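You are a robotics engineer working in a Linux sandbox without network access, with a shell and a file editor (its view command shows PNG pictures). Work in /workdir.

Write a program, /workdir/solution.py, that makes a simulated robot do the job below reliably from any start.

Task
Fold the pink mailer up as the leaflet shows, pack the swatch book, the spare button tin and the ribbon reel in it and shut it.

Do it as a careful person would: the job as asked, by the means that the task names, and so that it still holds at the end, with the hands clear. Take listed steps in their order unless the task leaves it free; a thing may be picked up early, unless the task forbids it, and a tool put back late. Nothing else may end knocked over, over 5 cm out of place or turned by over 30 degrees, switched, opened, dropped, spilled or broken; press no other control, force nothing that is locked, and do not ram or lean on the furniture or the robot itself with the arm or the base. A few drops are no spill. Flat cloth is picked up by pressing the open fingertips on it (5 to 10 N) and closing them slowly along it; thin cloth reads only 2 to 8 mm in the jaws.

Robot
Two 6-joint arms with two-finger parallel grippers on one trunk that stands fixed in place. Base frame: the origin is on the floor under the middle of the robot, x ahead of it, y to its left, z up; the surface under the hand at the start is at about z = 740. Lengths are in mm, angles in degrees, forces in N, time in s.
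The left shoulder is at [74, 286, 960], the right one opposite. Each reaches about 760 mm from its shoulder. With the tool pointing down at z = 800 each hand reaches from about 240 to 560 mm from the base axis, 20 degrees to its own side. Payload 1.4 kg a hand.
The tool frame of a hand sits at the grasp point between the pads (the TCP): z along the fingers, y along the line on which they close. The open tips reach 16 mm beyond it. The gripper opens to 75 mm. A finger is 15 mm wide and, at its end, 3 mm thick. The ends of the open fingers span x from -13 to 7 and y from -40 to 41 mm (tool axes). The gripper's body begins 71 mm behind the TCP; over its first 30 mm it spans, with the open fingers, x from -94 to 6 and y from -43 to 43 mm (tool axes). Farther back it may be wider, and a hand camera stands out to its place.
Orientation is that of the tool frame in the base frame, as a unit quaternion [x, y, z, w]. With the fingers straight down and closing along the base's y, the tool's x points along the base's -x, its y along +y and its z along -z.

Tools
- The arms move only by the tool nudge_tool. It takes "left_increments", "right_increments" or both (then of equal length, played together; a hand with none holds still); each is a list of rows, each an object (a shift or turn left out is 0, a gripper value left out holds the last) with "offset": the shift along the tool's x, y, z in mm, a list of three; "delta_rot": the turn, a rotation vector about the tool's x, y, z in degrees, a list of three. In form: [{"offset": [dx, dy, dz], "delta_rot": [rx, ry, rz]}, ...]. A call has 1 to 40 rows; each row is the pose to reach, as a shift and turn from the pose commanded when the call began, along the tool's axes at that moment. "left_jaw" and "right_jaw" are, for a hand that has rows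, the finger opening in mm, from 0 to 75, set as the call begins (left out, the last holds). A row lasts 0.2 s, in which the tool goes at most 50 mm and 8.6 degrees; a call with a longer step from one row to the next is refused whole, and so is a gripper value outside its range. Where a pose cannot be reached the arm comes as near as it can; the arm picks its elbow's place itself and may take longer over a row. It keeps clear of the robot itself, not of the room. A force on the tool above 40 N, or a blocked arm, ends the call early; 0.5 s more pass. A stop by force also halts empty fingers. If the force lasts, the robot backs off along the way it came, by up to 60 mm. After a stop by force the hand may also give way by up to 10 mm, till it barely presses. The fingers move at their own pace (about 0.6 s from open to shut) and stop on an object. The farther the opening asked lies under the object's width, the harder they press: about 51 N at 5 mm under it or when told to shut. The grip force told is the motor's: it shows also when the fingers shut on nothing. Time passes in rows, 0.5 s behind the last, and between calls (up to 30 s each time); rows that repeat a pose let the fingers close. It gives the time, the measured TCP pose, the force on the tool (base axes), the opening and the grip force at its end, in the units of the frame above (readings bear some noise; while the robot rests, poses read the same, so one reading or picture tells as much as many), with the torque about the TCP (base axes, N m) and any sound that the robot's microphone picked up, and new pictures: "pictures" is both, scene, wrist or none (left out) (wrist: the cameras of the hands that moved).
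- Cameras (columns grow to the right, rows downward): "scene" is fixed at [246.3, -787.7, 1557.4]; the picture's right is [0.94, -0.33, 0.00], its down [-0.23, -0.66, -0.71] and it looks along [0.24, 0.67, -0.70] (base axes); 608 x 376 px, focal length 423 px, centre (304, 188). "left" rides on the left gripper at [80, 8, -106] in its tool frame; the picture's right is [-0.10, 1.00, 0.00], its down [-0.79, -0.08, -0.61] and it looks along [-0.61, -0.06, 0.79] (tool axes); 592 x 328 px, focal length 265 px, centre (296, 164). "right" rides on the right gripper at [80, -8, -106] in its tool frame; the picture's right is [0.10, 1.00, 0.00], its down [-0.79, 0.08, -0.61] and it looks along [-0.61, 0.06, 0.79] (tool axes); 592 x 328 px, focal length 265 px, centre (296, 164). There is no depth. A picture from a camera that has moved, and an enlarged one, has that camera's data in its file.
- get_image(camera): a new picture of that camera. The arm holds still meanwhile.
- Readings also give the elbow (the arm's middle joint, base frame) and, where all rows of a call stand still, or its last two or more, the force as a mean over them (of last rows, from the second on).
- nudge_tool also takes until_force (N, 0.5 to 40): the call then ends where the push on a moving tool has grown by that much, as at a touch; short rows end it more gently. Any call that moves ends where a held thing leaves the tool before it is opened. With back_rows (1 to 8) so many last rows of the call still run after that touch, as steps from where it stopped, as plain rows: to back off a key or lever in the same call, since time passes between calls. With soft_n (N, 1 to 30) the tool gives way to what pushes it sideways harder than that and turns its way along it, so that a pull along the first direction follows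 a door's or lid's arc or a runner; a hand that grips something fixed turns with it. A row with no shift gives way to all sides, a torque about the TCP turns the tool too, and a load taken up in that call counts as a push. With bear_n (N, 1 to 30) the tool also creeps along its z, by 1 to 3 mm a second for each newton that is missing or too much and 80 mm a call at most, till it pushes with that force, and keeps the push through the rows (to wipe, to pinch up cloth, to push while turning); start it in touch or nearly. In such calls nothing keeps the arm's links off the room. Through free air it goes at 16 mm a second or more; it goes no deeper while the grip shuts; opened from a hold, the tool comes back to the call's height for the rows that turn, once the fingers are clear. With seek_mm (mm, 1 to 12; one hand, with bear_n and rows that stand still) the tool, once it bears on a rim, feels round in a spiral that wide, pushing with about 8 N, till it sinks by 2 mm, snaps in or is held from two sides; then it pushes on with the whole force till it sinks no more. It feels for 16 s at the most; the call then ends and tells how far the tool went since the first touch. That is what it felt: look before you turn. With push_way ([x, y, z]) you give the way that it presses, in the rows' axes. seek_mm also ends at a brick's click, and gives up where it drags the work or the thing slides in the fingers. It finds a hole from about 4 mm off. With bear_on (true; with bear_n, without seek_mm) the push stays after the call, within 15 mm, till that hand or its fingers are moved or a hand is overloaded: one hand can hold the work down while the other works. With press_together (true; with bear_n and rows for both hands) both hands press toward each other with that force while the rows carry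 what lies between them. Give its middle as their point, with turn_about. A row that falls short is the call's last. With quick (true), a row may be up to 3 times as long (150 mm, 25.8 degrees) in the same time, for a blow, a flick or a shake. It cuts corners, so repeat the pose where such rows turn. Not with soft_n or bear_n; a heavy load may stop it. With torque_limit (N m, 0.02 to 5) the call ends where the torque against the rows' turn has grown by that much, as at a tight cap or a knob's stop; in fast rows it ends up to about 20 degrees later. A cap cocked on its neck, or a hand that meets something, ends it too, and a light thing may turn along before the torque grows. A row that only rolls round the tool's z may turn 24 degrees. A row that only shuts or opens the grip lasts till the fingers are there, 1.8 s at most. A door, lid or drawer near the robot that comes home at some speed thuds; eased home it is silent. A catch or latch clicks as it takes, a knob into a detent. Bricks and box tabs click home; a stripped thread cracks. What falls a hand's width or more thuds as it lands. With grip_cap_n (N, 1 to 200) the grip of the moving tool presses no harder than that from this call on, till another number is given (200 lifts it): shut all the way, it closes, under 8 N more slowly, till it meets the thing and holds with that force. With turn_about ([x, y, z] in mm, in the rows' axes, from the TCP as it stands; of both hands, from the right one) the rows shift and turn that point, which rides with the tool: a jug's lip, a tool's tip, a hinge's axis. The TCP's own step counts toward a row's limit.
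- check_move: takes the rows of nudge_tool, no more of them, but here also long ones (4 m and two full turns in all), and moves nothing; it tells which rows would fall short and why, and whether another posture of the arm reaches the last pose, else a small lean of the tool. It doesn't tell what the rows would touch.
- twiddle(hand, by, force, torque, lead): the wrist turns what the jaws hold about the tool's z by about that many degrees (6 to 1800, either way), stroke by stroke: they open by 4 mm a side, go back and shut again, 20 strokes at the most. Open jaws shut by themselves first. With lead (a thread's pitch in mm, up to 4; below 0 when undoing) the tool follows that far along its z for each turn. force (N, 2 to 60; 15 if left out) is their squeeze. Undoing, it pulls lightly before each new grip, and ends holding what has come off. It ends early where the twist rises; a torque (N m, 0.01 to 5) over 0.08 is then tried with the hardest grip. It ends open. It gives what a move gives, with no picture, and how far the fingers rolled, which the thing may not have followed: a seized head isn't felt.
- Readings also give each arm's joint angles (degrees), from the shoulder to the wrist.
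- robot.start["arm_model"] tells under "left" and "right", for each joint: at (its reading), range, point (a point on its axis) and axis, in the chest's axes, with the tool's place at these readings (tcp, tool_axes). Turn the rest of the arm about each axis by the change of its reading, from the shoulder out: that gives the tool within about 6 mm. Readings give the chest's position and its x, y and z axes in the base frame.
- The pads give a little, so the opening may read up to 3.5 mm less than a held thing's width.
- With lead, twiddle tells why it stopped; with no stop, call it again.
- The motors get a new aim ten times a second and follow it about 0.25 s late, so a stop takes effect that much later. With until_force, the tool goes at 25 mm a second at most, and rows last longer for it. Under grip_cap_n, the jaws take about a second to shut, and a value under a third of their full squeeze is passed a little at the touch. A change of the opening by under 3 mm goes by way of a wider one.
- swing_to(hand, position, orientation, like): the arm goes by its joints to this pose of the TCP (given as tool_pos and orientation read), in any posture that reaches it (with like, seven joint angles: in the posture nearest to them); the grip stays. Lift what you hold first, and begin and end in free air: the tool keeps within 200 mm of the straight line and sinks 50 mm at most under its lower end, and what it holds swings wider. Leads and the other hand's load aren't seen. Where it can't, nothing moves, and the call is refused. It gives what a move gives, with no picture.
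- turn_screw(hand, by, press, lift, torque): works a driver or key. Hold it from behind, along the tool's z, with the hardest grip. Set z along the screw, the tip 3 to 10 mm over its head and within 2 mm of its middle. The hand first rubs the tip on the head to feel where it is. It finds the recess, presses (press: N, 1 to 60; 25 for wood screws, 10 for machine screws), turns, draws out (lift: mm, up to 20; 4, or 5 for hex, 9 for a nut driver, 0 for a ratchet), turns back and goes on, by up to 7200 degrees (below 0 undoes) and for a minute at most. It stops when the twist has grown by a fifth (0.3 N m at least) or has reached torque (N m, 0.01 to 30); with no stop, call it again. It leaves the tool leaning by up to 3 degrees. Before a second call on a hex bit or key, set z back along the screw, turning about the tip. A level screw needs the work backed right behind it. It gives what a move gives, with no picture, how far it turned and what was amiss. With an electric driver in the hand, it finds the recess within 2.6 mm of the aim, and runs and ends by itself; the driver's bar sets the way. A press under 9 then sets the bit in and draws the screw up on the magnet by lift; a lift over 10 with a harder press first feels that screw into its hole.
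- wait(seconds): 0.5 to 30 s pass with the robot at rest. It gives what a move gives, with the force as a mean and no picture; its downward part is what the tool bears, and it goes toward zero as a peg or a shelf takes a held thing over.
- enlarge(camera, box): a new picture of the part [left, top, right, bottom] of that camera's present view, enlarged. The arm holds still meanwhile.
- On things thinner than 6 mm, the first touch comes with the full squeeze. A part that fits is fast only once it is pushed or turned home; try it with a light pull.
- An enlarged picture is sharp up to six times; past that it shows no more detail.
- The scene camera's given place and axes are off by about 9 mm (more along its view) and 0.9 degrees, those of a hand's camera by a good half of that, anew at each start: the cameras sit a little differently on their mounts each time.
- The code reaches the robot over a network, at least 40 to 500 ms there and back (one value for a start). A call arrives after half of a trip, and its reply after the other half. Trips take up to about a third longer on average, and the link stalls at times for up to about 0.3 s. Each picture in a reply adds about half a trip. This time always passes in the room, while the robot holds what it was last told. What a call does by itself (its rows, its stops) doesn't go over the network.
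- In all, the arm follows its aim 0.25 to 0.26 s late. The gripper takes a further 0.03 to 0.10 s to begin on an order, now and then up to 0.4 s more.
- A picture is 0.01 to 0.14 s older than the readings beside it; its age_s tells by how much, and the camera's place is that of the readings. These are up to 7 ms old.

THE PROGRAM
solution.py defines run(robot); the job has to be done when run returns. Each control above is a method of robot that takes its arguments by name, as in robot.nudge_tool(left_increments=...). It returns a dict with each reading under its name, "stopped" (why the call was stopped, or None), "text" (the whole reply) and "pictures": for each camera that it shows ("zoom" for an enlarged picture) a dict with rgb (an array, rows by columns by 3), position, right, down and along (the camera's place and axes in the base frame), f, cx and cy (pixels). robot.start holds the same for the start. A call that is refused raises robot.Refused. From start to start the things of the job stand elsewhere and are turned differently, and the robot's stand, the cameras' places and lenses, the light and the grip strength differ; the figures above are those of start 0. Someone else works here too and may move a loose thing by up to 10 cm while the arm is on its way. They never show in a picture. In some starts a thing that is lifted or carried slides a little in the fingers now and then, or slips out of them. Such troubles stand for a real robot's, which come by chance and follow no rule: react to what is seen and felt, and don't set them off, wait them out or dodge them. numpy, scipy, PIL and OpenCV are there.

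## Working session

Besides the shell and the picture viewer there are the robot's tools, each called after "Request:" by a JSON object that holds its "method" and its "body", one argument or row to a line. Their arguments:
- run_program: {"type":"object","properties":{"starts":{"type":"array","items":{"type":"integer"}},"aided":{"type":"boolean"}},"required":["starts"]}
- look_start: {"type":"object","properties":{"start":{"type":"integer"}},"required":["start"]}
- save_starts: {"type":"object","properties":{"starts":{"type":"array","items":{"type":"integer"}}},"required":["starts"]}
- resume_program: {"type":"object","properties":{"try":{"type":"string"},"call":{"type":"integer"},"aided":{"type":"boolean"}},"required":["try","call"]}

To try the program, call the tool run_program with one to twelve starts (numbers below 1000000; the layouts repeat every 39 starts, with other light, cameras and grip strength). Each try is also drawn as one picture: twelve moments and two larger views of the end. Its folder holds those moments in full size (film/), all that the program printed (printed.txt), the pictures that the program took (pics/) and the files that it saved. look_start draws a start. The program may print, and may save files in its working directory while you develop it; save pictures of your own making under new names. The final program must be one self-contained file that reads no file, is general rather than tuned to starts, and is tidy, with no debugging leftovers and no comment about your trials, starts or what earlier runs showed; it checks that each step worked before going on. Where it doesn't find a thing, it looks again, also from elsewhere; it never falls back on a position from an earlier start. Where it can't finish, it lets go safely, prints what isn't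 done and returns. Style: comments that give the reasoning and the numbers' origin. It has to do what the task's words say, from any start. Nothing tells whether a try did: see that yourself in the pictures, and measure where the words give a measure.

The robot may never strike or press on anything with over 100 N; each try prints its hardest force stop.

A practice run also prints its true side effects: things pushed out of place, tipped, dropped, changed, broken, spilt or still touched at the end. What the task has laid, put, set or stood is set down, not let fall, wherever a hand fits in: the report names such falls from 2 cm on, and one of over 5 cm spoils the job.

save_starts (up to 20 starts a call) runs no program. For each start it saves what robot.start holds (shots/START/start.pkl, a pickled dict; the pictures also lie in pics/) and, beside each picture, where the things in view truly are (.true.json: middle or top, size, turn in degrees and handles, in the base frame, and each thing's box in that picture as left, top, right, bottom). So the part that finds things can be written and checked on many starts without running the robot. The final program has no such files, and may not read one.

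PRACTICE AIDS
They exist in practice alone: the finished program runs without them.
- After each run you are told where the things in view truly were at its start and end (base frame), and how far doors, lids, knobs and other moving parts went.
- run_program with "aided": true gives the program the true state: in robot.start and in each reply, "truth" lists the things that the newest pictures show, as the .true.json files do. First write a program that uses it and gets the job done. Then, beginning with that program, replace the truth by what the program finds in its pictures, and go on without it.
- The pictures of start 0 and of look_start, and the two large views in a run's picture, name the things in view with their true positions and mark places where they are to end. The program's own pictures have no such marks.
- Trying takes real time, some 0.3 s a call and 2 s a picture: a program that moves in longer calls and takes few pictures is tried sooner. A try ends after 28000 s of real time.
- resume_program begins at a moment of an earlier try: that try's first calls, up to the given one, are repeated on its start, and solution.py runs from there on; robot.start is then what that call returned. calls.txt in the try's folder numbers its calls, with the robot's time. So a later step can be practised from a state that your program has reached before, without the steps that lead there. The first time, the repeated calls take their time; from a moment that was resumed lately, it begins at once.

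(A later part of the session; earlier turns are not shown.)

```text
truly, parts that move: pink mailer left front ear turns from 90 (shut) to 0 (open) degrees: -0 at the start, -73.5 to -0 on the way, -35.7 at the end; pink mailer left outer wall turns from 90 (shut) to 0 (open) degrees: -0 at the start, -0 to 1.9 on the way, 0.2 at the end; pink mailer left wall top turns from 90 (shut) to 0 (open) degrees: 0 at the start, -0.1 to 0 on the way, -0.1 at the end; pink mailer front wall turns from 90 (shut) to 0 (open) degrees: 0 at the start, 0 to 160.1 on the way, 89.4 at the end; pink mailer left inner wall turns from 90 (shut) to 0 (open) degrees: 0 at the start, -0.1 to 0 on the way, -0.1 at the end; pink mailer left back ear turns from 90 (shut) to 0 (open) degrees: 0 at the start, -28.5 to 0.1 on the way, -8.7 at the end; pink mailer right front ear turns from 90 (shut) to 0 (open) degrees: -0 at the start, -73.5 to -0 on the way, -36.2 at the end; pink mailer back wall turns from 90 (shut) to 0 (open) degrees: -0 at the start, -0 to 147.5 on the way, 63.2 at the end
TROUBLE the mailer's front ear R does not stay folded
reached C

start 5: the program ran to its end; ended at 1058 s after 549 calls; force stops 0; side effects: none; picture: runs/072_start5/film.png
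truly, at the start (base frame, mm): pink mailer middle [462.0, 91.0, 741.0], turned -11.0 degrees; swatch book middle [350.0, 376.0, 748.0], turned 20.0 degrees; pink mailer inside top [463.0, 95.0, 743.0], turned -11.0 degrees; spare button tin middle [583.0, -149.0, 748.0], turned 105.0 degrees; ribbon reel middle [510.0, -219.0, 748.0], turned 72.0 degrees; pink mailer left back ear middle [366.0, 203.0, 741.0], turned to 0.0 degrees (shut 90.0, open 0.0); pink mailer left lid wing middle [390.0, 293.0, 741.0], turned to 0.0 degrees (shut 90.0, open 0.0); pink mailer left wall top middle [295.0, 124.0, 741.0], turned to 0.0 degrees (shut 90.0, open 0.0); pink mailer left outer wall middle [334.0, 116.0, 741.0], turned to -0.0 degrees (shut 90.0, open 0.0); pink mailer left inner wall middle [257.0, 131.0, 741.0], turned to 0.0 degrees (shut 90.0, open 0.0); pink mailer back wall middle [480.0, 183.0, 741.0], turned to -0.0 degrees (shut 90.0, open 0.0); pink mailer lid middle [497.0, 272.0, 741.0], turned to -0.0 degrees (shut 90.0, open 0.0); pink mailer left front ear middle [331.0, 23.0, 741.0], turned to -0.0 degrees (shut 90.0, open 0.0); pink mailer tuck flap middle [514.0, 358.0, 741.0], turned to -0.0 degrees (shut 90.0, open 0.0); pink mailer front wall middle [444.0, 0.0, 741.0], turned to 0.0 degrees (shut 90.0, open 0.0); pink mailer right back ear middle [592.0, 159.0, 741.0], turned to 0.0 degrees (shut 90.0, open 0.0)
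truly, at the end (base frame, mm): pink mailer middle [363.0, -46.0, 741.0], turned -51.0 degrees; pink mailer right front ear middle [395.0, -135.0, 777.0], turned to 89.5 degrees (shut 90.0, open 0.0); pink mailer right wall top middle [420.0, -115.0, 815.0], turned to 80.3 degrees (shut 90.0, open 0.0); pink mailer right outer wall middle [422.0, -118.0, 778.0], turned to 89.7 degrees (shut 90.0, open 0.0); pink mailer right inner wall middle [418.0, -113.0, 780.0], turned to 99.0 degrees (shut 90.0, open 0.0); pink mailer right lid wing middle [415.0, -107.0, 785.0], turned to 92.7 degrees (shut 90.0, open 0.0); pink mailer front wall middle [319.0, -82.0, 778.0], turned to 89.2 degrees (shut 90.0, open 0.0); pink mailer tuck flap middle [321.0, -80.0, 777.0], turned to 88.3 degrees (shut 90.0, open 0.0); pink mailer lid middle [363.0, -46.0, 812.0], turned to 91.4 degrees (shut 90.0, open 0.0); pink mailer left wall top middle [306.0, 24.0, 815.0], turned to 80.3 degrees (shut 90.0, open 0.0); pink mailer left outer wall middle [304.0, 27.0, 778.0], turned to 89.7 degrees (shut 90.0, open 0.0); pink mailer left inner wall middle [308.0, 21.0, 780.0], turned to 99.1 degrees (shut 90.0, open 0.0); pink mailer back wall middle [406.0, -10.0, 778.0], turned to 91.0 degrees (shut 90.0, open 0.0)
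truly, parts that move: pink mailer left back ear turns from 90 (shut) to 0 (open) degrees: 0 at the start, -26.3 to 172 on the way, 89.5 at the end; pink mailer left lid wing turns from 90 (shut) to 0 (open) degrees: 0 at the start, 0 to 172 on the way, 92.3 at the end; pink mailer left wall top turns from 90 (shut) to 0 (open) degrees: 0 at the start, 0 to 92.4 on the way, 80.3 at the end; pink mailer left outer wall turns from 90 (shut) to 0 (open) degrees: -0 at the start, -0 to 90.3 on the way, 89.7 at the end; pink mailer left inner wall turns from 90 (shut) to 0 (open) degrees: 0 at the start, 0 to 109.1 on the way, 99.1 at the end; pink mailer back wall turns from 90 (shut) to 0 (open) degrees: -0 at the start, -0 to 146.2 on the way, 91 at the end; pink mailer lid turns from 90 (shut) to 0 (open) degrees: -0 at the start, -5.4 to 91.4 on the way, 91.4 at the end; pink mailer left front ear turns from 90 (shut) to 0 (open) degrees: -0 at the start, -33.9 to 171.9 on the way, 89.5 at the end
reached shut

start 1: the program ran to its end; ended at 978 s after 525 calls; force stops 0; side effects: none; picture: runs/072_start1/film.png
truly, at the start (base frame, mm): pink mailer middle [345.0, -17.0, 741.0], turned -91.0 degrees; swatch book middle [463.0, 406.0, 748.0], turned 6.0 degrees; pink mailer inside top [349.0, -17.0, 743.0], turned -91.0 degrees; spare button tin middle [465.0, -368.0, 748.0], turned -126.0 degrees; ribbon reel middle [474.0, -256.0, 748.0], turned 5.0 degrees; pink mailer right wall top middle [341.0, -187.0, 741.0], turned to 0.0 degrees (shut 90.0, open 0.0); pink mailer right inner wall middle [340.0, -226.0, 741.0], turned to 0.0 degrees (shut 90.0, open 0.0); pink mailer left front ear middle [256.0, 100.0, 741.0], turned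 to -0.0 degrees (shut 90.0, open 0.0); pink mailer right outer wall middle [342.0, -147.0, 741.0], turned to -0.0 degrees (shut 90.0, open 0.0); pink mailer front wall middle [252.0, -15.0, 741.0], turned to -0.0 degrees (shut 90.0, open 0.0); pink mailer left outer wall middle [348.0, 113.0, 741.0], turned to -0.0 degrees (shut 90.0, open 0.0); pink mailer right front ear middle [251.0, -130.0, 741.0], turned to -0.0 degrees (shut 90.0, open 0.0); pink mailer right back ear middle [434.0, -134.0, 741.0], turned to 0.0 degrees (shut 90.0, open 0.0); pink mailer left wall top middle [349.0, 153.0, 741.0], turned to 0.0 degrees (shut 90.0, open 0.0); pink mailer left inner wall middle [350.0, 192.0, 741.0], turned to 0.0 degrees (shut 90.0, open 0.0); pink mailer left back ear middle [440.0, 96.0, 741.0], turned to 0.0 degrees (shut 90.0, open 0.0)
truly, at the end (base frame, mm): pink mailer middle [348.0, -36.0, 741.0], turned -50.0 degrees; swatch book middle [324.0, -10.0, 751.0], turned -139.0 degrees; spare button tin middle [349.0, -73.0, 751.0], turned -56.0 degrees; ribbon reel middle [386.0, -45.0, 751.0], turned 89.0 degrees; pink mailer right front ear middle [382.0, -125.0, 776.0], turned to 89.5 degrees (shut 90.0, open 0.0); pink mailer right wall top middle [406.0, -105.0, 815.0], turned to 81.9 degrees (shut 90.0, open 0.0); pink mailer right inner wall middle [403.0, -102.0, 780.0], turned to 97.5 degrees (shut 90.0, open 0.0); pink mailer front wall middle [305.0, -72.0, 778.0], turned to 90.4 degrees (shut 90.0, open 0.0); pink mailer right outer wall middle [408.0, -108.0, 778.0], turned to 89.7 degrees (shut 90.0, open 0.0); pink mailer right back ear middle [433.0, -83.0, 779.0], turned to 89.5 degrees (shut 90.0, open 0.0); pink mailer right lid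 wing middle [433.0, -71.0, 871.0], turned to 91.9 degrees (shut 90.0, open 0.0); pink mailer back wall middle [395.0, 3.0, 778.0], turned to 83.3 degrees (shut 90.0, open 0.0); pink mailer lid middle [402.0, 9.0, 869.0], turned to 1.3 degrees (shut 90.0, open 0.0); pink mailer left front ear middle [267.0, 14.0, 776.0], turned to 89.5 degrees (shut 90.0, open 0.0); pink mailer left inner wall middle [293.0, 31.0, 780.0], turned to 97.8 degrees (shut 90.0, open 0.0); pink mailer left wall top middle [291.0, 34.0, 815.0], turned to 81.5 degrees (shut 90.0, open 0.0)
truly, parts that move: pink mailer right wall top turns from 90 (shut) to 0 (open) degrees: 0 at the start, -0.1 to 98.4 on the way, 81.9 at the end; pink mailer right inner wall turns from 90 (shut) to 0 (open) degrees: 0 at the start, 0 to 110.9 on the way, 97.5 at the end; pink mailer left front ear turns from 90 (shut) to 0 (open) degrees: -0 at the start, -38.2 to 172 on the way, 89.5 at the end; pink mailer right outer wall turns from 90 (shut) to 0 (open) degrees: -0 at the start, -0 to 90.3 on the way, 89.7 at the end; pink mailer front wall turns from 90 (shut) to 0 (open) degrees: -0 at the start, -0 to 150.2 on the way, 90.4 at the end; pink mailer left outer wall turns from 90 (shut) to 0 (open) degrees: -0 at the start, -0 to 90.3 on the way, 89.7 at the end; pink mailer right front ear turns from 90 (shut) to 0 (open) degrees: -0 at the start, -38.2 to 172 on the way, 89.5 at the end; pink mailer right back ear turns from 90 (shut) to 0 (open) degrees: 0 at the start, -28.3 to 172 on the way, 89.5 at the end
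TROUBLE the right hand cannot reach [ 392. -190.  885.]
reached packed

start 12: the program ran to its end; ended at 980 s after 506 calls; force stops 0; side effects: none; picture: runs/072_start12/film.png
truly, at the start (base frame, mm): pink mailer middle [407.0, 86.0, 741.0], turned -61.0 degrees; swatch book middle [347.0, 465.0, 748.0], turned -83.0 degrees; pink mailer inside top [410.0, 87.0, 743.0], turned -61.0 degrees; spare button tin middle [417.0, -173.0, 748.0], turned 153.0 degrees; ribbon reel middle [287.0, -219.0, 748.0], turned 4.0 degrees; pink mailer left outer wall middle [343.0, 199.0, 741.0], turned to -0.0 degrees (shut 90.0, open 0.0); pink mailer left wall top middle [324.0, 234.0, 741.0], turned to 0.0 degrees (shut 90.0, open 0.0); pink mailer right front ear middle [383.0, -60.0, 741.0], turned to -0.0 degrees (shut 90.0, open 0.0); pink mailer left back ear middle [430.0, 231.0, 741.0], turned to 0.0 degrees (shut 90.0, open 0.0); pink mailer left front ear middle [270.0, 141.0, 741.0], turned to -0.0 degrees (shut 90.0, open 0.0); pink mailer left inner wall middle [304.0, 268.0, 741.0], turned to 0.0 degrees (shut 90.0, open 0.0); pink mailer back wall middle [488.0, 131.0, 741.0], turned to -0.0 degrees (shut 90.0, open 0.0); pink mailer front wall middle [326.0, 40.0, 741.0], turned to 0.0 degrees (shut 90.0, open 0.0); pink mailer right outer wall middle [470.0, -28.0, 741.0], turned to -0.0 degrees (shut 90.0, open 0.0); pink mailer right wall top middle [489.0, -63.0, 741.0], turned to 0.0 degrees (shut 90.0, open 0.0); pink mailer left lid wing middle [514.0, 271.0, 741.0], turned to 0.0 degrees (shut 90.0, open 0.0)
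truly, at the end (base frame, mm): pink mailer middle [379.0, -7.0, 741.0], turned -90.0 degrees; swatch book middle [302.0, 516.0, 748.0], turned -75.0 degrees; pink mailer inside top [383.0, -7.0, 743.0], turned -90.0 degrees; spare button tin middle [408.0, -394.0, 748.0], turned 153.0 degrees; ribbon reel middle [317.0, -391.0, 748.0], turned 4.0 degrees; pink mailer left lid wing middle [447.0, 101.0, 868.0], turned to 1.3 degrees (shut 90.0, open 0.0); pink mailer left wall top middle [380.0, 83.0, 815.0], turned to 81.1 degrees (shut 90.0, open 0.0); pink mailer left outer wall middle [380.0, 86.0, 778.0], turned to 89.7 degrees (shut 90.0, open 0.0); pink mailer left inner wall middle [380.0, 79.0, 780.0], turned to 98.3 degrees (shut 90.0, open 0.0); pink mailer left back ear middle [415.0, 83.0, 779.0], turned to 89.5 degrees (shut 90.0, open 0.0); pink mailer tuck flap middle [455.0, -8.0, 956.0], turned to 0.3 degrees (shut 90.0, open 0.0); pink mailer lid middle [448.0, -8.0, 869.0], turned to 0.9 degrees (shut 90.0, open 0.0); pink mailer front wall middle [323.0, -7.0, 778.0], turned to 90.4 degrees (shut 90.0, open 0.0); pink mailer back wall middle [439.0, -8.0, 778.0], turned to 84.3 degrees (shut 90.0, open 0.0); pink mailer right lid wing middle [447.0, -117.0, 868.0], turned to -0.0 degrees (shut 90.0, open 0.0); pink mailer right wall top middle [379.0, -98.0, 815.0], turned to 80.8 degrees (shut 90.0, open 0.0)
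truly, parts that move: pink mailer left outer wall turns from 90 (shut) to 0 (open) degrees: -0 at the start, -0 to 90.3 on the way, 89.7 at the end; pink mailer left wall top turns from 90 (shut) to 0 (open) degrees: 0 at the start, -0.4 to 93.3 on the way, 81.1 at the end; pink mailer right front ear turns from 90 (shut) to 0 (open) degrees: -0 at the start, -25.3 to 172 on the way, 89.5 at the end; pink mailer left back ear turns from 90 (shut) to 0 (open) degrees: 0 at the start, -32.1 to 172 on the way, 89.5 at the end; pink mailer left front ear turns from 90 (shut) to 0 (open) degrees: -0 at the start, -25.3 to 172 on the way, 89.5 at the end; pink mailer left inner wall turns from 90 (shut) to 0 (open) degrees: 0 at the start, 0 to 105.9 on the way, 98.3 at the end; pink mailer back wall turns from 90 (shut) to 0 (open) degrees: -0 at the start, -0 to 148.3 on the way, 84.3 at the end; pink mailer front wall turns from 90 (shut) to 0 (open) degrees: 0 at the start, 0 to 146.3 on the way, 90.4 at the end
TROUBLE the swatch book could not be picked up
reached tray

start 14: the program ran to its end; ended at 954 s after 386 calls; force stops 28, the hardest at 47 N; side effects: none; picture: runs/072_start14/film.png
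truly, at the start (base frame, mm): pink mailer middle [400.0, 16.0, 741.0], turned -104.0 degrees; swatch book middle [383.0, 391.0, 748.0], turned 45.0 degrees; pink mailer inside top [404.0, 15.0, 743.0], turned -104.0 degrees; spare button tin middle [329.0, -287.0, 748.0], turned -170.0 degrees; ribbon reel middle [558.0, -221.0, 748.0], turned -163.0 degrees; pink mailer right inner wall middle [350.0, -187.0, 741.0], turned to 0.0 degrees (shut 90.0, open 0.0); pink mailer right wall top middle [359.0, -149.0, 741.0], turned to 0.0 degrees (shut 90.0, open 0.0); pink mailer right outer wall middle [369.0, -110.0, 741.0], turned to -0.0 degrees (shut 90.0, open 0.0); pink mailer right back ear middle [461.0, -118.0, 741.0], turned to 0.0 degrees (shut 90.0, open 0.0); pink mailer right front ear middle [284.0, -74.0, 741.0], turned to -0.0 degrees (shut 90.0, open 0.0); pink mailer front wall middle [310.0, 39.0, 741.0], turned to -0.0 degrees (shut 90.0, open 0.0); pink mailer left front ear middle [339.0, 150.0, 741.0], turned to -0.0 degrees (shut 90.0, open 0.0); pink mailer right lid wing middle [553.0, -134.0, 741.0], turned to 0.0 degrees (shut 90.0, open 0.0); pink mailer left outer wall middle [431.0, 142.0, 741.0], turned to -0.0 degrees (shut 90.0, open 0.0); pink mailer back wall middle [491.0, -6.0, 741.0], turned to -0.0 degrees (shut 90.0, open 0.0); pink mailer left wall top middle [441.0, 181.0, 741.0], turned to 0.0 degrees (shut 90.0, open 0.0)
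truly, at the end (base frame, mm): pink mailer middle [347.0, 20.0, 742.0], turned -61.0 degrees; swatch book middle [314.0, 511.0, 748.0], turned -31.0 degrees; pink mailer inside top [350.0, 22.0, 743.0], turned -61.0 degrees; spare button tin middle [329.0, -442.0, 748.0], turned -170.0 degrees; ribbon reel middle [329.0, -524.0, 748.0], turned -163.0 degrees; pink mailer left inner wall middle [246.0, 203.0, 742.0], turned to 0.0 degrees (shut 90.0, open 0.0); pink mailer left back ear middle [371.0, 165.0, 742.0], turned to 0.0 degrees (shut 90.0, open 0.0); pink mailer left lid wing middle [455.0, 205.0, 742.0], turned to 0.0 degrees (shut 90.0, open 0.0); pink mailer left wall top middle [265.0, 169.0, 742.0], turned to -0.0 degrees (shut 90.0, open 0.0); pink mailer right inner wall middle [448.0, -163.0, 742.0], turned to 0.0 degrees (shut 90.0, open 0.0); pink mailer right front ear middle [323.0, -125.0, 742.0], turned to 0.0 degrees (shut 90.0, open 0.0); pink mailer left outer wall middle [284.0, 134.0, 742.0], turned to 0.0 degrees (shut 90.0, open 0.0); pink mailer right wall top middle [429.0, -129.0, 741.0], turned to 0.0 degrees (shut 90.0, open 0.0); pink mailer right outer wall middle [410.0, -94.0, 741.0], turned to -0.0 degrees (shut 90.0, open 0.0); pink mailer back wall middle [428.0, 65.0, 741.0], turned to 0.0 degrees (shut 90.0, open 0.0); pink mailer lid middle [508.0, 109.0, 741.0], turned to 0.0 degrees (shut 90.0, open 0.0)
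truly, parts that move: pink mailer right inner wall turns from 90 (shut) to 0 (open) degrees: 0 at the start, 0 to 0 on the way, 0 at the end; pink mailer right wall top turns from 90 (shut) to 0 (open) degrees: 0 at the start, 0 to 0 on the way, 0 at the end; pink mailer right outer wall turns from 90 (shut) to 0 (open) degrees: -0 at the start, -0 to -0 on the way, -0 at the end; pink mailer right back ear turns from 90 (shut) to 0 (open) degrees: 0 at the start, 0 to 0 on the way, 0 at the end; pink mailer right front ear turns from 90 (shut) to 0 (open) degrees: -0 at the start, -0 to -0 on the way, 0 at the end; pink mailer front wall turns from 90 (shut) to 0 (open) degrees: -0 at the start, -0 to -0 on the way, 0 at the end; pink mailer left front ear turns from 90 (shut) to 0 (open) degrees: -0 at the start, -0 to -0 on the way, 0 at the end; pink mailer right lid wing turns from 90 (shut) to 0 (open) degrees: 0 at the start, 0 to 0 on the way, 0 at the end
TROUBLE the mailer could not be pushed to where it can be folded
reached start

start 17: the program ran to its end; ended at 1197 s after 592 calls; force stops 0; side effects: none; picture: runs/072_start17/film.png
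truly, at the start (base frame, mm): pink mailer middle [442.0, 132.0, 741.0], turned -78.0 degrees; swatch book middle [348.0, 433.0, 748.0], turned 154.0 degrees; pink mailer inside top [446.0, 132.0, 743.0], turned -78.0 degrees; spare button tin middle [393.0, -122.0, 748.0], turned -169.0 degrees; ribbon reel middle [376.0, -256.0, 748.0], turned -157.0 degrees; pink mailer right front ear middle [377.0, 0.0, 741.0], turned to -0.0 degrees (shut 90.0, open 0.0); pink mailer left front ear middle [329.0, 225.0, 741.0], turned to -0.0 degrees (shut 90.0, open 0.0); pink mailer right wall top middle [478.0, -35.0, 741.0], turned to 0.0 degrees (shut 90.0, open 0.0); pink mailer right inner wall middle [486.0, -73.0, 741.0], turned to 0.0 degrees (shut 90.0, open 0.0); pink mailer right outer wall middle [469.0, 4.0, 741.0], turned to -0.0 degrees (shut 90.0, open 0.0); pink mailer left outer wall middle [416.0, 259.0, 741.0], turned to -0.0 degrees (shut 90.0, open 0.0); pink mailer left wall top middle [407.0, 298.0, 741.0], turned to 0.0 degrees (shut 90.0, open 0.0); pink mailer left inner wall middle [399.0, 336.0, 741.0], turned to 0.0 degrees (shut 90.0, open 0.0); pink mailer front wall middle [352.0, 112.0, 741.0], turned to -0.0 degrees (shut 90.0, open 0.0); pink mailer left back ear middle [508.0, 263.0, 741.0], turned to 0.0 degrees (shut 90.0, open 0.0); pink mailer right back ear middle [556.0, 38.0, 741.0], turned to 0.0 degrees (shut 90.0, open 0.0)
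truly, at the end (base frame, mm): pink mailer left wall top middle [297.0, 32.0, 815.0], turned to 80.3 degrees (shut 90.0, open 0.0); pink mailer left lid wing middle [305.0, 26.0, 785.0], turned to 93.0 degrees (shut 90.0, open 0.0); pink mailer left outer wall middle [295.0, 34.0, 778.0], turned to 89.7 degrees (shut 90.0, open 0.0); pink mailer left inner wall middle [300.0, 29.0, 780.0], turned to 99.1 degrees (shut 90.0, open 0.0); pink mailer left front ear middle [271.0, 9.0, 779.0], turned to 89.5 degrees (shut 90.0, open 0.0); pink mailer lid middle [356.0, -37.0, 812.0], turned to 91.4 degrees (shut 90.0, open 0.0); pink mailer back wall middle [398.0, -1.0, 778.0], turned to 91.0 degrees (shut 90.0, open 0.0); pink mailer right front ear middle [387.0, -129.0, 779.0], turned to 89.8 degrees (shut 90.0, open 0.0); pink mailer right wall top middle [413.0, -106.0, 815.0], turned to 81.1 degrees (shut 90.0, open 0.0); pink mailer tuck flap middle [314.0, -72.0, 777.0], turned to 88.2 degrees (shut 90.0, open 0.0); pink mailer front wall middle [309.0, -76.0, 778.0], turned to 84.5 degrees (shut 90.0, open 0.0); pink mailer right outer wall middle [416.0, -109.0, 778.0], turned to 89.7 degrees (shut 90.0, open 0.0); pink mailer right inner wall middle [411.0, -103.0, 780.0], turned to 98.3 degrees (shut 90.0, open 0.0); pink mailer right lid wing middle [409.0, -98.0, 785.0], turned to 93.2 degrees (shut 90.0, open 0.0)
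truly, parts that move: pink mailer right front ear turns from 90 (shut) to 0 (open) degrees: -0 at the start, -36 to 172 on the way, 89.8 at the end; pink mailer left front ear turns from 90 (shut) to 0 (open) degrees: -0 at the start, -36 to 172 on the way, 89.5 at the end; pink mailer right wall top turns from 90 (shut) to 0 (open) degrees: 0 at the start, -0.1 to 91.7 on the way, 81.1 at the end; pink mailer right inner wall turns from 90 (shut) to 0 (open) degrees: 0 at the start, -0.1 to 106.2 on the way, 98.3 at the end; pink mailer right outer wall turns from 90 (shut) to 0 (open) degrees: -0 at the start, -0 to 90.4 on the way, 89.7 at the end; pink mailer left outer wall turns from 90 (shut) to 0 (open) degrees: -0 at the start, -0.1 to 90.4 on the way, 89.7 at the end; pink mailer left wall top turns from 90 (shut) to 0 (open) degrees: 0 at the start, -0.2 to 92.6 on the way, 80.3 at the end; pink mailer left inner wall turns from 90 (shut) to 0 (open) degrees: 0 at the start, 0 to 109.5 on the way, 99.1 at the end
TROUBLE the lid does not stay shut
reached flaps

start 21: the program ran to its end; ended at 915 s after 451 calls; force stops 0; side effects: none; picture: runs/072_start21/film.png
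truly, at the start (base frame, mm): pink mailer middle [401.0, 76.0, 741.0], turned -114.0 degrees; swatch book middle [378.0, 419.0, 748.0], turned 96.0 degrees; pink mailer inside top [404.0, 74.0, 743.0], turned -114.0 degrees; spare button tin middle [334.0, -435.0, 748.0], turned 62.0 degrees; ribbon reel middle [378.0, -239.0, 748.0], turned -78.0 degrees; pink mailer front wall middle [316.0, 114.0, 741.0], turned to 0.0 degrees (shut 90.0, open 0.0); pink mailer right inner wall middle [315.0, -115.0, 741.0], turned to 0.0 degrees (shut 90.0, open 0.0); pink mailer left front ear middle [364.0, 219.0, 741.0], turned to -0.0 degrees (shut 90.0, open 0.0); pink mailer right wall top middle [331.0, -79.0, 741.0], turned to 0.0 degrees (shut 90.0, open 0.0); pink mailer right front ear middle [270.0, 9.0, 741.0], turned to -0.0 degrees (shut 90.0, open 0.0); pink mailer right outer wall middle [347.0, -43.0, 741.0], turned to -0.0 degrees (shut 90.0, open 0.0); pink mailer right back ear middle [437.0, -67.0, 741.0], turned to 0.0 degrees (shut 90.0, open 0.0); pink mailer left outer wall middle [454.0, 194.0, 741.0], turned to -0.0 degrees (shut 90.0, open 0.0); pink mailer left wall top middle [470.0, 231.0, 741.0], turned to 0.0 degrees (shut 90.0, open 0.0); pink mailer right lid wing middle [523.0, -99.0, 741.0], turned to 0.0 degrees (shut 90.0, open 0.0); pink mailer back wall middle [486.0, 38.0, 741.0], turned to -0.0 degrees (shut 90.0, open 0.0)
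truly, at the end (base frame, mm): pink mailer middle [376.0, 4.0, 741.0], turned -90.0 degrees; swatch book middle [293.0, 463.0, 748.0], turned 89.0 degrees; pink mailer inside top [380.0, 4.0, 743.0], turned -90.0 degrees; spare button tin middle [334.0, -435.0, 748.0], turned 62.0 degrees; ribbon reel middle [247.0, -448.0, 748.0], turned -123.0 degrees; pink mailer right lid wing middle [444.0, -105.0, 868.0], turned to 0.0 degrees (shut 90.0, open 0.0); pink mailer right wall top middle [376.0, -86.0, 815.0], turned to 81.2 degrees (shut 90.0, open 0.0); pink mailer right outer wall middle [376.0, -90.0, 778.0], turned to 89.7 degrees (shut 90.0, open 0.0); pink mailer right inner wall middle [376.0, -83.0, 780.0], turned to 98.2 degrees (shut 90.0, open 0.0); pink mailer right back ear middle [411.0, -86.0, 779.0], turned to 89.5 degrees (shut 90.0, open 0.0); leaflet middle [687.0, -357.0, 873.0], turned -99.0 degrees; pink mailer left wall top middle [376.0, 94.0, 815.0], turned to 82.7 degrees (shut 90.0, open 0.0); pink mailer left lid wing middle [443.0, 113.0, 868.0], turned to 1.3 degrees (shut 90.0, open 0.0); pink mailer left outer wall middle [376.0, 97.0, 778.0], turned to 89.7 degrees (shut 90.0, open 0.0); pink mailer left inner wall middle [376.0, 90.0, 779.0], turned to 96.7 degrees (shut 90.0, open 0.0); pink mailer left back ear middle [410.0, 94.0, 779.0], turned to 89.5 degrees (shut 90.0, open 0.0)
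truly, parts that move: pink mailer front wall turns from 90 (shut) to 0 (open) degrees: 0 at the start, 0 to 149.4 on the way, 90.6 at the end; pink mailer right inner wall turns from 90 (shut) to 0 (open) degrees: 0 at the start, 0 to 110.5 on the way, 98.2 at the end; pink mailer left front ear turns from 90 (shut) to 0 (open) degrees: -0 at the start, -35.5 to 172 on the way, 89.5 at the end; pink mailer right wall top turns from 90 (shut) to 0 (open) degrees: 0 at the start, -0.1 to 93.1 on the way, 81.2 at the end; pink mailer right front ear turns from 90 (shut) to 0 (open) degrees: -0 at the start, -35.5 to 170.6 on the way, 89.5 at the end; pink mailer right outer wall turns from 90 (shut) to 0 (open) degrees: -0 at the start, -0 to 90.3 on the way, 89.7 at the end; pink mailer right back ear turns from 90 (shut) to 0 (open) degrees: 0 at the start, -27.9 to 172 on the way, 89.5 at the end; pink mailer left outer wall turns from 90 (shut) to 0 (open) degrees: -0 at the start, -0 to 90.4 on the way, 89.7 at the end
TROUBLE the swatch book could not be picked up
reached tray

start 28: the program ran to its end; ended at 956 s after 485 calls; force stops 0; side effects: none; picture: runs/072_start28/film.png
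truly, at the start (base frame, mm): pink mailer middle [415.0, -72.0, 741.0], turned -78.0 degrees; swatch book middle [305.0, 291.0, 748.0], turned -41.0 degrees; pink mailer inside top [419.0, -71.0, 743.0], turned -78.0 degrees; spare button tin middle [347.0, -296.0, 748.0], turned 13.0 degrees; ribbon reel middle [547.0, -382.0, 748.0], turned 130.0 degrees; pink mailer left front ear middle [302.0, 22.0, 741.0], turned to -0.0 degrees (shut 90.0, open 0.0); pink mailer right front ear middle [350.0, -203.0, 741.0], turned to -0.0 degrees (shut 90.0, open 0.0); pink mailer left outer wall middle [389.0, 55.0, 741.0], turned to -0.0 degrees (shut 90.0, open 0.0); pink mailer left wall top middle [380.0, 94.0, 741.0], turned to 0.0 degrees (shut 90.0, open 0.0); pink mailer right inner wall middle [459.0, -276.0, 741.0], turned to 0.0 degrees (shut 90.0, open 0.0); pink mailer left inner wall middle [372.0, 133.0, 741.0], turned to 0.0 degrees (shut 90.0, open 0.0); pink mailer right wall top middle [451.0, -238.0, 741.0], turned to 0.0 degrees (shut 90.0, open 0.0); pink mailer front wall middle [325.0, -91.0, 741.0], turned to 0.0 degrees (shut 90.0, open 0.0); pink mailer right outer wall middle [442.0, -199.0, 741.0], turned to -0.0 degrees (shut 90.0, open 0.0); pink mailer left back ear middle [481.0, 60.0, 741.0], turned to 0.0 degrees (shut 90.0, open 0.0); pink mailer right back ear middle [529.0, -166.0, 741.0], turned to 0.0 degrees (shut 90.0, open 0.0)
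truly, at the end (base frame, mm): pink mailer middle [385.0, -9.0, 741.0], turned -90.0 degrees; spare button tin middle [235.0, -448.0, 748.0], turned -47.0 degrees; ribbon reel middle [406.0, -39.0, 751.0], turned 175.0 degrees; pink mailer left lid wing middle [454.0, 101.0, 868.0], turned to 1.2 degrees (shut 90.0, open 0.0); pink mailer left wall top middle [385.0, 82.0, 815.0], turned to 79.2 degrees (shut 90.0, open 0.0); pink mailer left outer wall middle [385.0, 85.0, 778.0], turned to 89.7 degrees (shut 90.0, open 0.0); pink mailer left back ear middle [420.0, 82.0, 779.0], turned to 89.7 degrees (shut 90.0, open 0.0); pink mailer right wall top middle [386.0, -99.0, 815.0], turned to 80.3 degrees (shut 90.0, open 0.0); pink mailer right outer wall middle [386.0, -102.0, 778.0], turned to 89.7 degrees (shut 90.0, open 0.0); pink mailer right inner wall middle [386.0, -95.0, 780.0], turned to 99.1 degrees (shut 90.0, open 0.0); pink mailer right lid wing middle [455.0, -117.0, 868.0], turned to -0.0 degrees (shut 90.0, open 0.0); pink mailer tuck flap middle [464.0, -8.0, 956.0], turned to 0.5 degrees (shut 90.0, open 0.0); pink mailer lid middle [455.0, -8.0, 869.0], turned to -0.0 degrees (shut 90.0, open 0.0); pink mailer front wall middle [329.0, -9.0, 778.0], turned to 90.3 degrees (shut 90.0, open 0.0)
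truly, parts that move: pink mailer left front ear turns from 90 (shut) to 0 (open) degrees: -0 at the start, -28.7 to 170.8 on the way, 89.5 at the end; pink mailer right front ear turns from 90 (shut) to 0 (open) degrees: -0 at the start, -28.7 to 172 on the way, 89.5 at the end; pink mailer left outer wall turns from 90 (shut) to 0 (open) degrees: -0 at the start, -0 to 90.3 on the way, 89.7 at the end; pink mailer left wall top turns from 90 (shut) to 0 (open) degrees: 0 at the start, -0.1 to 86.2 on the way, 79.2 at the end; pink mailer right inner wall turns from 90 (shut) to 0 (open) degrees: 0 at the start, 0 to 102.7 on the way, 99.1 at the end; pink mailer left inner wall turns from 90 (shut) to 0 (open) degrees: 0 at the start, 0 to 111.1 on the way, 100.1 at the end; pink mailer right wall top turns from 90 (shut) to 0 (open) degrees: 0 at the start, -0.1 to 91.6 on the way, 80.3 at the end; pink mailer front wall turns from 90 (shut) to 0 (open) degrees: 0 at the start, 0 to 147.7 on the way, 90.3 at the end
TROUBLE a move ended early: right hand out of reach, approached as far as the arm can
reached tray

start 35: the program ran to its end; ended at 1006 s after 498 calls; force stops 0; side effects: mailer front is still touched; picture: runs/072_start35/film.png
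truly, at the start (base frame, mm): pink mailer middle [366.0, 128.0, 741.0], turned -72.0 degrees; swatch book middle [508.0, 424.0, 748.0], turned 176.0 degrees; pink mailer inside top [369.0, 129.0, 743.0], turned -72.0 degrees; spare button tin middle [504.0, -158.0, 748.0], turned -114.0 degrees; ribbon reel middle [373.0, -211.0, 748.0], turned 100.0 degrees; pink mailer left front ear middle [242.0, 208.0, 741.0], turned to -0.0 degrees (shut 90.0, open 0.0); pink mailer left outer wall middle [325.0, 251.0, 741.0], turned to -0.0 degrees (shut 90.0, open 0.0); pink mailer right front ear middle [315.0, -10.0, 741.0], turned to -0.0 degrees (shut 90.0, open 0.0); pink mailer front wall middle [278.0, 99.0, 741.0], turned to -0.0 degrees (shut 90.0, open 0.0); pink mailer left wall top middle [312.0, 289.0, 741.0], turned to 0.0 degrees (shut 90.0, open 0.0); pink mailer left inner wall middle [300.0, 326.0, 741.0], turned to 0.0 degrees (shut 90.0, open 0.0); pink mailer left back ear middle [416.0, 266.0, 741.0], turned to 0.0 degrees (shut 90.0, open 0.0); pink mailer right wall top middle [419.0, -33.0, 741.0], turned to 0.0 degrees (shut 90.0, open 0.0); pink mailer right inner wall middle [431.0, -71.0, 741.0], turned to 0.0 degrees (shut 90.0, open 0.0); pink mailer right outer wall middle [406.0, 4.0, 741.0], turned to -0.0 degrees (shut 90.0, open 0.0); pink mailer back wall middle [454.0, 157.0, 741.0], turned to -0.0 degrees (shut 90.0, open 0.0)
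truly, at the end (base frame, mm): pink mailer middle [379.0, 2.0, 742.0], turned -90.0 degrees; swatch book middle [307.0, 524.0, 748.0], turned 135.0 degrees; pink mailer inside top [383.0, 2.0, 743.0], turned -90.0 degrees; spare button tin middle [325.0, -356.0, 748.0], turned -114.0 degrees; ribbon reel middle [322.0, -440.0, 748.0], turned 100.0 degrees; pink mailer right wall top middle [378.0, -88.0, 815.0], turned to 80.6 degrees (shut 90.0, open 0.0); pink mailer front wall middle [322.0, 2.0, 778.0], turned to 90.0 degrees (shut 90.0, open 0.0); pink mailer left wall top middle [379.0, 92.0, 815.0], turned to 80.4 degrees (shut 90.0, open 0.0); pink mailer left inner wall middle [379.0, 88.0, 780.0], turned to 98.9 degrees (shut 90.0, open 0.0); pink mailer left outer wall middle [379.0, 96.0, 778.0], turned to 89.7 degrees (shut 90.0, open 0.0); pink mailer right front ear middle [347.0, -88.0, 777.0], turned to 89.5 degrees (shut 90.0, open 0.0); pink mailer right inner wall middle [378.0, -84.0, 780.0], turned to 98.8 degrees (shut 90.0, open 0.0); pink mailer right outer wall middle [378.0, -91.0, 778.0], turned to 89.7 degrees (shut 90.0, open 0.0); pink mailer right lid wing middle [447.0, -107.0, 868.0], turned to -0.0 degrees (shut 90.0, open 0.0); pink mailer left back ear middle [414.0, 92.0, 779.0], turned to 89.6 degrees (shut 90.0, open 0.0); pink mailer right back ear middle [413.0, -88.0, 779.0], turned to 89.5 degrees (shut 90.0, open 0.0)
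truly, parts that move: pink mailer left front ear turns from 90 (shut) to 0 (open) degrees: -0 at the start, -30.3 to 170.6 on the way, 89.5 at the end; pink mailer left outer wall turns from 90 (shut) to 0 (open) degrees: -0 at the start, -0 to 90.3 on the way, 89.7 at the end; pink mailer right front ear turns from 90 (shut) to 0 (open) degrees: -0 at the start, -30.3 to 172 on the way, 89.5 at the end; pink mailer front wall turns from 90 (shut) to 0 (open) degrees: -0 at the start, -0 to 148.1 on the way, 90 at the end; pink mailer left wall top turns from 90 (shut) to 0 (open) degrees: 0 at the start, -0.1 to 92.1 on the way, 80.4 at the end; pink mailer left inner wall turns from 90 (shut) to 0 (open) degrees: 0 at the start, 0 to 109.5 on the way, 98.9 at the end; pink mailer left back ear turns from 90 (shut) to 0 (open) degrees: 0 at the start, -27.9 to 172 on the way, 89.6 at the end; pink mailer right wall top turns from 90 (shut) to 0 (open) degrees: 0 at the start, -0.1 to 91.7 on the way, 80.6 at the end
TROUBLE the tabs of the right wall did not lock
reached C

start 38: the program ran to its end; ended at 1412 s after 620 calls; force stops 0; side effects: none; picture: runs/072_start38/film.png
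truly, at the start (base frame, mm): pink mailer middle [373.0, 97.0, 741.0], turned -159.0 degrees; swatch book middle [419.0, 321.0, 748.0], turned 165.0 degrees; pink mailer inside top [374.0, 93.0, 743.0], turned -159.0 degrees; spare button tin middle [370.0, -286.0, 748.0], turned -176.0 degrees; ribbon reel middle [528.0, -265.0, 748.0], turned 109.0 degrees; pink mailer front wall middle [340.0, 184.0, 741.0], turned to 0.0 degrees (shut 90.0, open 0.0); pink mailer right front ear middle [233.0, 142.0, 741.0], turned to -0.0 degrees (shut 90.0, open 0.0); pink mailer right outer wall middle [251.0, 51.0, 741.0], turned to -0.0 degrees (shut 90.0, open 0.0); pink mailer right wall top middle [214.0, 37.0, 741.0], turned to -0.0 degrees (shut 90.0, open 0.0); pink mailer right inner wall middle [177.0, 23.0, 741.0], turned to -0.0 degrees (shut 90.0, open 0.0); pink mailer left front ear middle [448.0, 223.0, 741.0], turned to -0.0 degrees (shut 90.0, open 0.0); pink mailer right back ear middle [297.0, -29.0, 741.0], turned to 0.0 degrees (shut 90.0, open 0.0); pink mailer back wall middle [406.0, 10.0, 741.0], turned to -0.0 degrees (shut 90.0, open 0.0); pink mailer left outer wall middle [495.0, 143.0, 741.0], turned to -0.0 degrees (shut 90.0, open 0.0); pink mailer left wall top middle [532.0, 157.0, 741.0], turned to 0.0 degrees (shut 90.0, open 0.0); pink mailer left back ear middle [513.0, 52.0, 741.0], turned to 0.0 degrees (shut 90.0, open 0.0)
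truly, at the end (base frame, mm): pink mailer right wall top middle [414.0, -102.0, 815.0], turned to 80.8 degrees (shut 90.0, open 0.0); pink mailer right outer wall middle [416.0, -105.0, 778.0], turned to 89.7 degrees (shut 90.0, open 0.0); pink mailer right inner wall middle [411.0, -100.0, 780.0], turned to 98.5 degrees (shut 90.0, open 0.0); pink mailer front wall middle [312.0, -71.0, 778.0], turned to 89.2 degrees (shut 90.0, open 0.0); pink mailer tuck flap middle [314.0, -69.0, 777.0], turned to 88.3 degrees (shut 90.0, open 0.0); pink mailer lid middle [356.0, -34.0, 812.0], turned to 91.4 degrees (shut 90.0, open 0.0); pink mailer left wall top middle [297.0, 35.0, 815.0], turned to 80.4 degrees (shut 90.0, open 0.0); pink mailer left outer wall middle [295.0, 37.0, 778.0], turned to 89.7 degrees (shut 90.0, open 0.0); pink mailer left inner wall middle [299.0, 32.0, 780.0], turned to 99.0 degrees (shut 90.0, open 0.0); pink mailer left lid wing middle [305.0, 28.0, 785.0], turned to 95.4 degrees (shut 90.0, open 0.0); pink mailer back wall middle [398.0, 2.0, 778.0], turned to 91.0 degrees (shut 90.0, open 0.0); leaflet middle [733.0, -228.0, 873.0], turned -90.0 degrees
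truly, parts that move: pink mailer front wall turns from 90 (shut) to 0 (open) degrees: 0 at the start, 0 to 148.8 on the way, 89.2 at the end; pink mailer right front ear turns from 90 (shut) to 0 (open) degrees: -0 at the start, -33.5 to 172 on the way, 89.8 at the end; pink mailer right outer wall turns from 90 (shut) to 0 (open) degrees: -0 at the start, -0.4 to 90.4 on the way, 89.7 at the end; pink mailer right wall top turns from 90 (shut) to 0 (open) degrees: -0 at the start, -0.1 to 93.7 on the way, 80.8 at the end; pink mailer right inner wall turns from 90 (shut) to 0 (open) degrees: -0 at the start, -0 to 111 on the way, 98.5 at the end; pink mailer left front ear turns from 90 (shut) to 0 (open) degrees: -0 at the start, -33.5 to 170.1 on the way, 89.5 at the end; pink mailer right back ear turns from 90 (shut) to 0 (open) degrees: 0 at the start, -33 to 172 on the way, 90 at the end; pink mailer back wall turns from 90 (shut) to 0 (open) degrees: -0 at the start, -0 to 148.5 on the way, 91 at the end
reached shut
```

```bash
cd /workdir; wc -l src/*.py; cat solution.py; ls runs | tail -15
```

```text
   82 src/a_geom.py
  177 src/b_arm.py
  153 src/c_motion.py
   62 src/d_blank.py
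  235 src/e1_vision.py
  161 src/e2_calibrate.py
  117 src/e3_things.py
   85 src/e4_look.py
  505 src/f_ops.py
  215 src/g_items.py
  179 src/h_push.py
 1971 total
import sys,time
sys.path.insert(0,'/workdir/dev')
from exp import *
def go(B):
    B.work()
run=main(go,None)
069_start16
070_start16
071_start16
072_start1
072_start12
072_start14
072_start17
072_start19
072_start21
072_start28
072_start32
072_start35
072_start38
072_start5
072_start8
```

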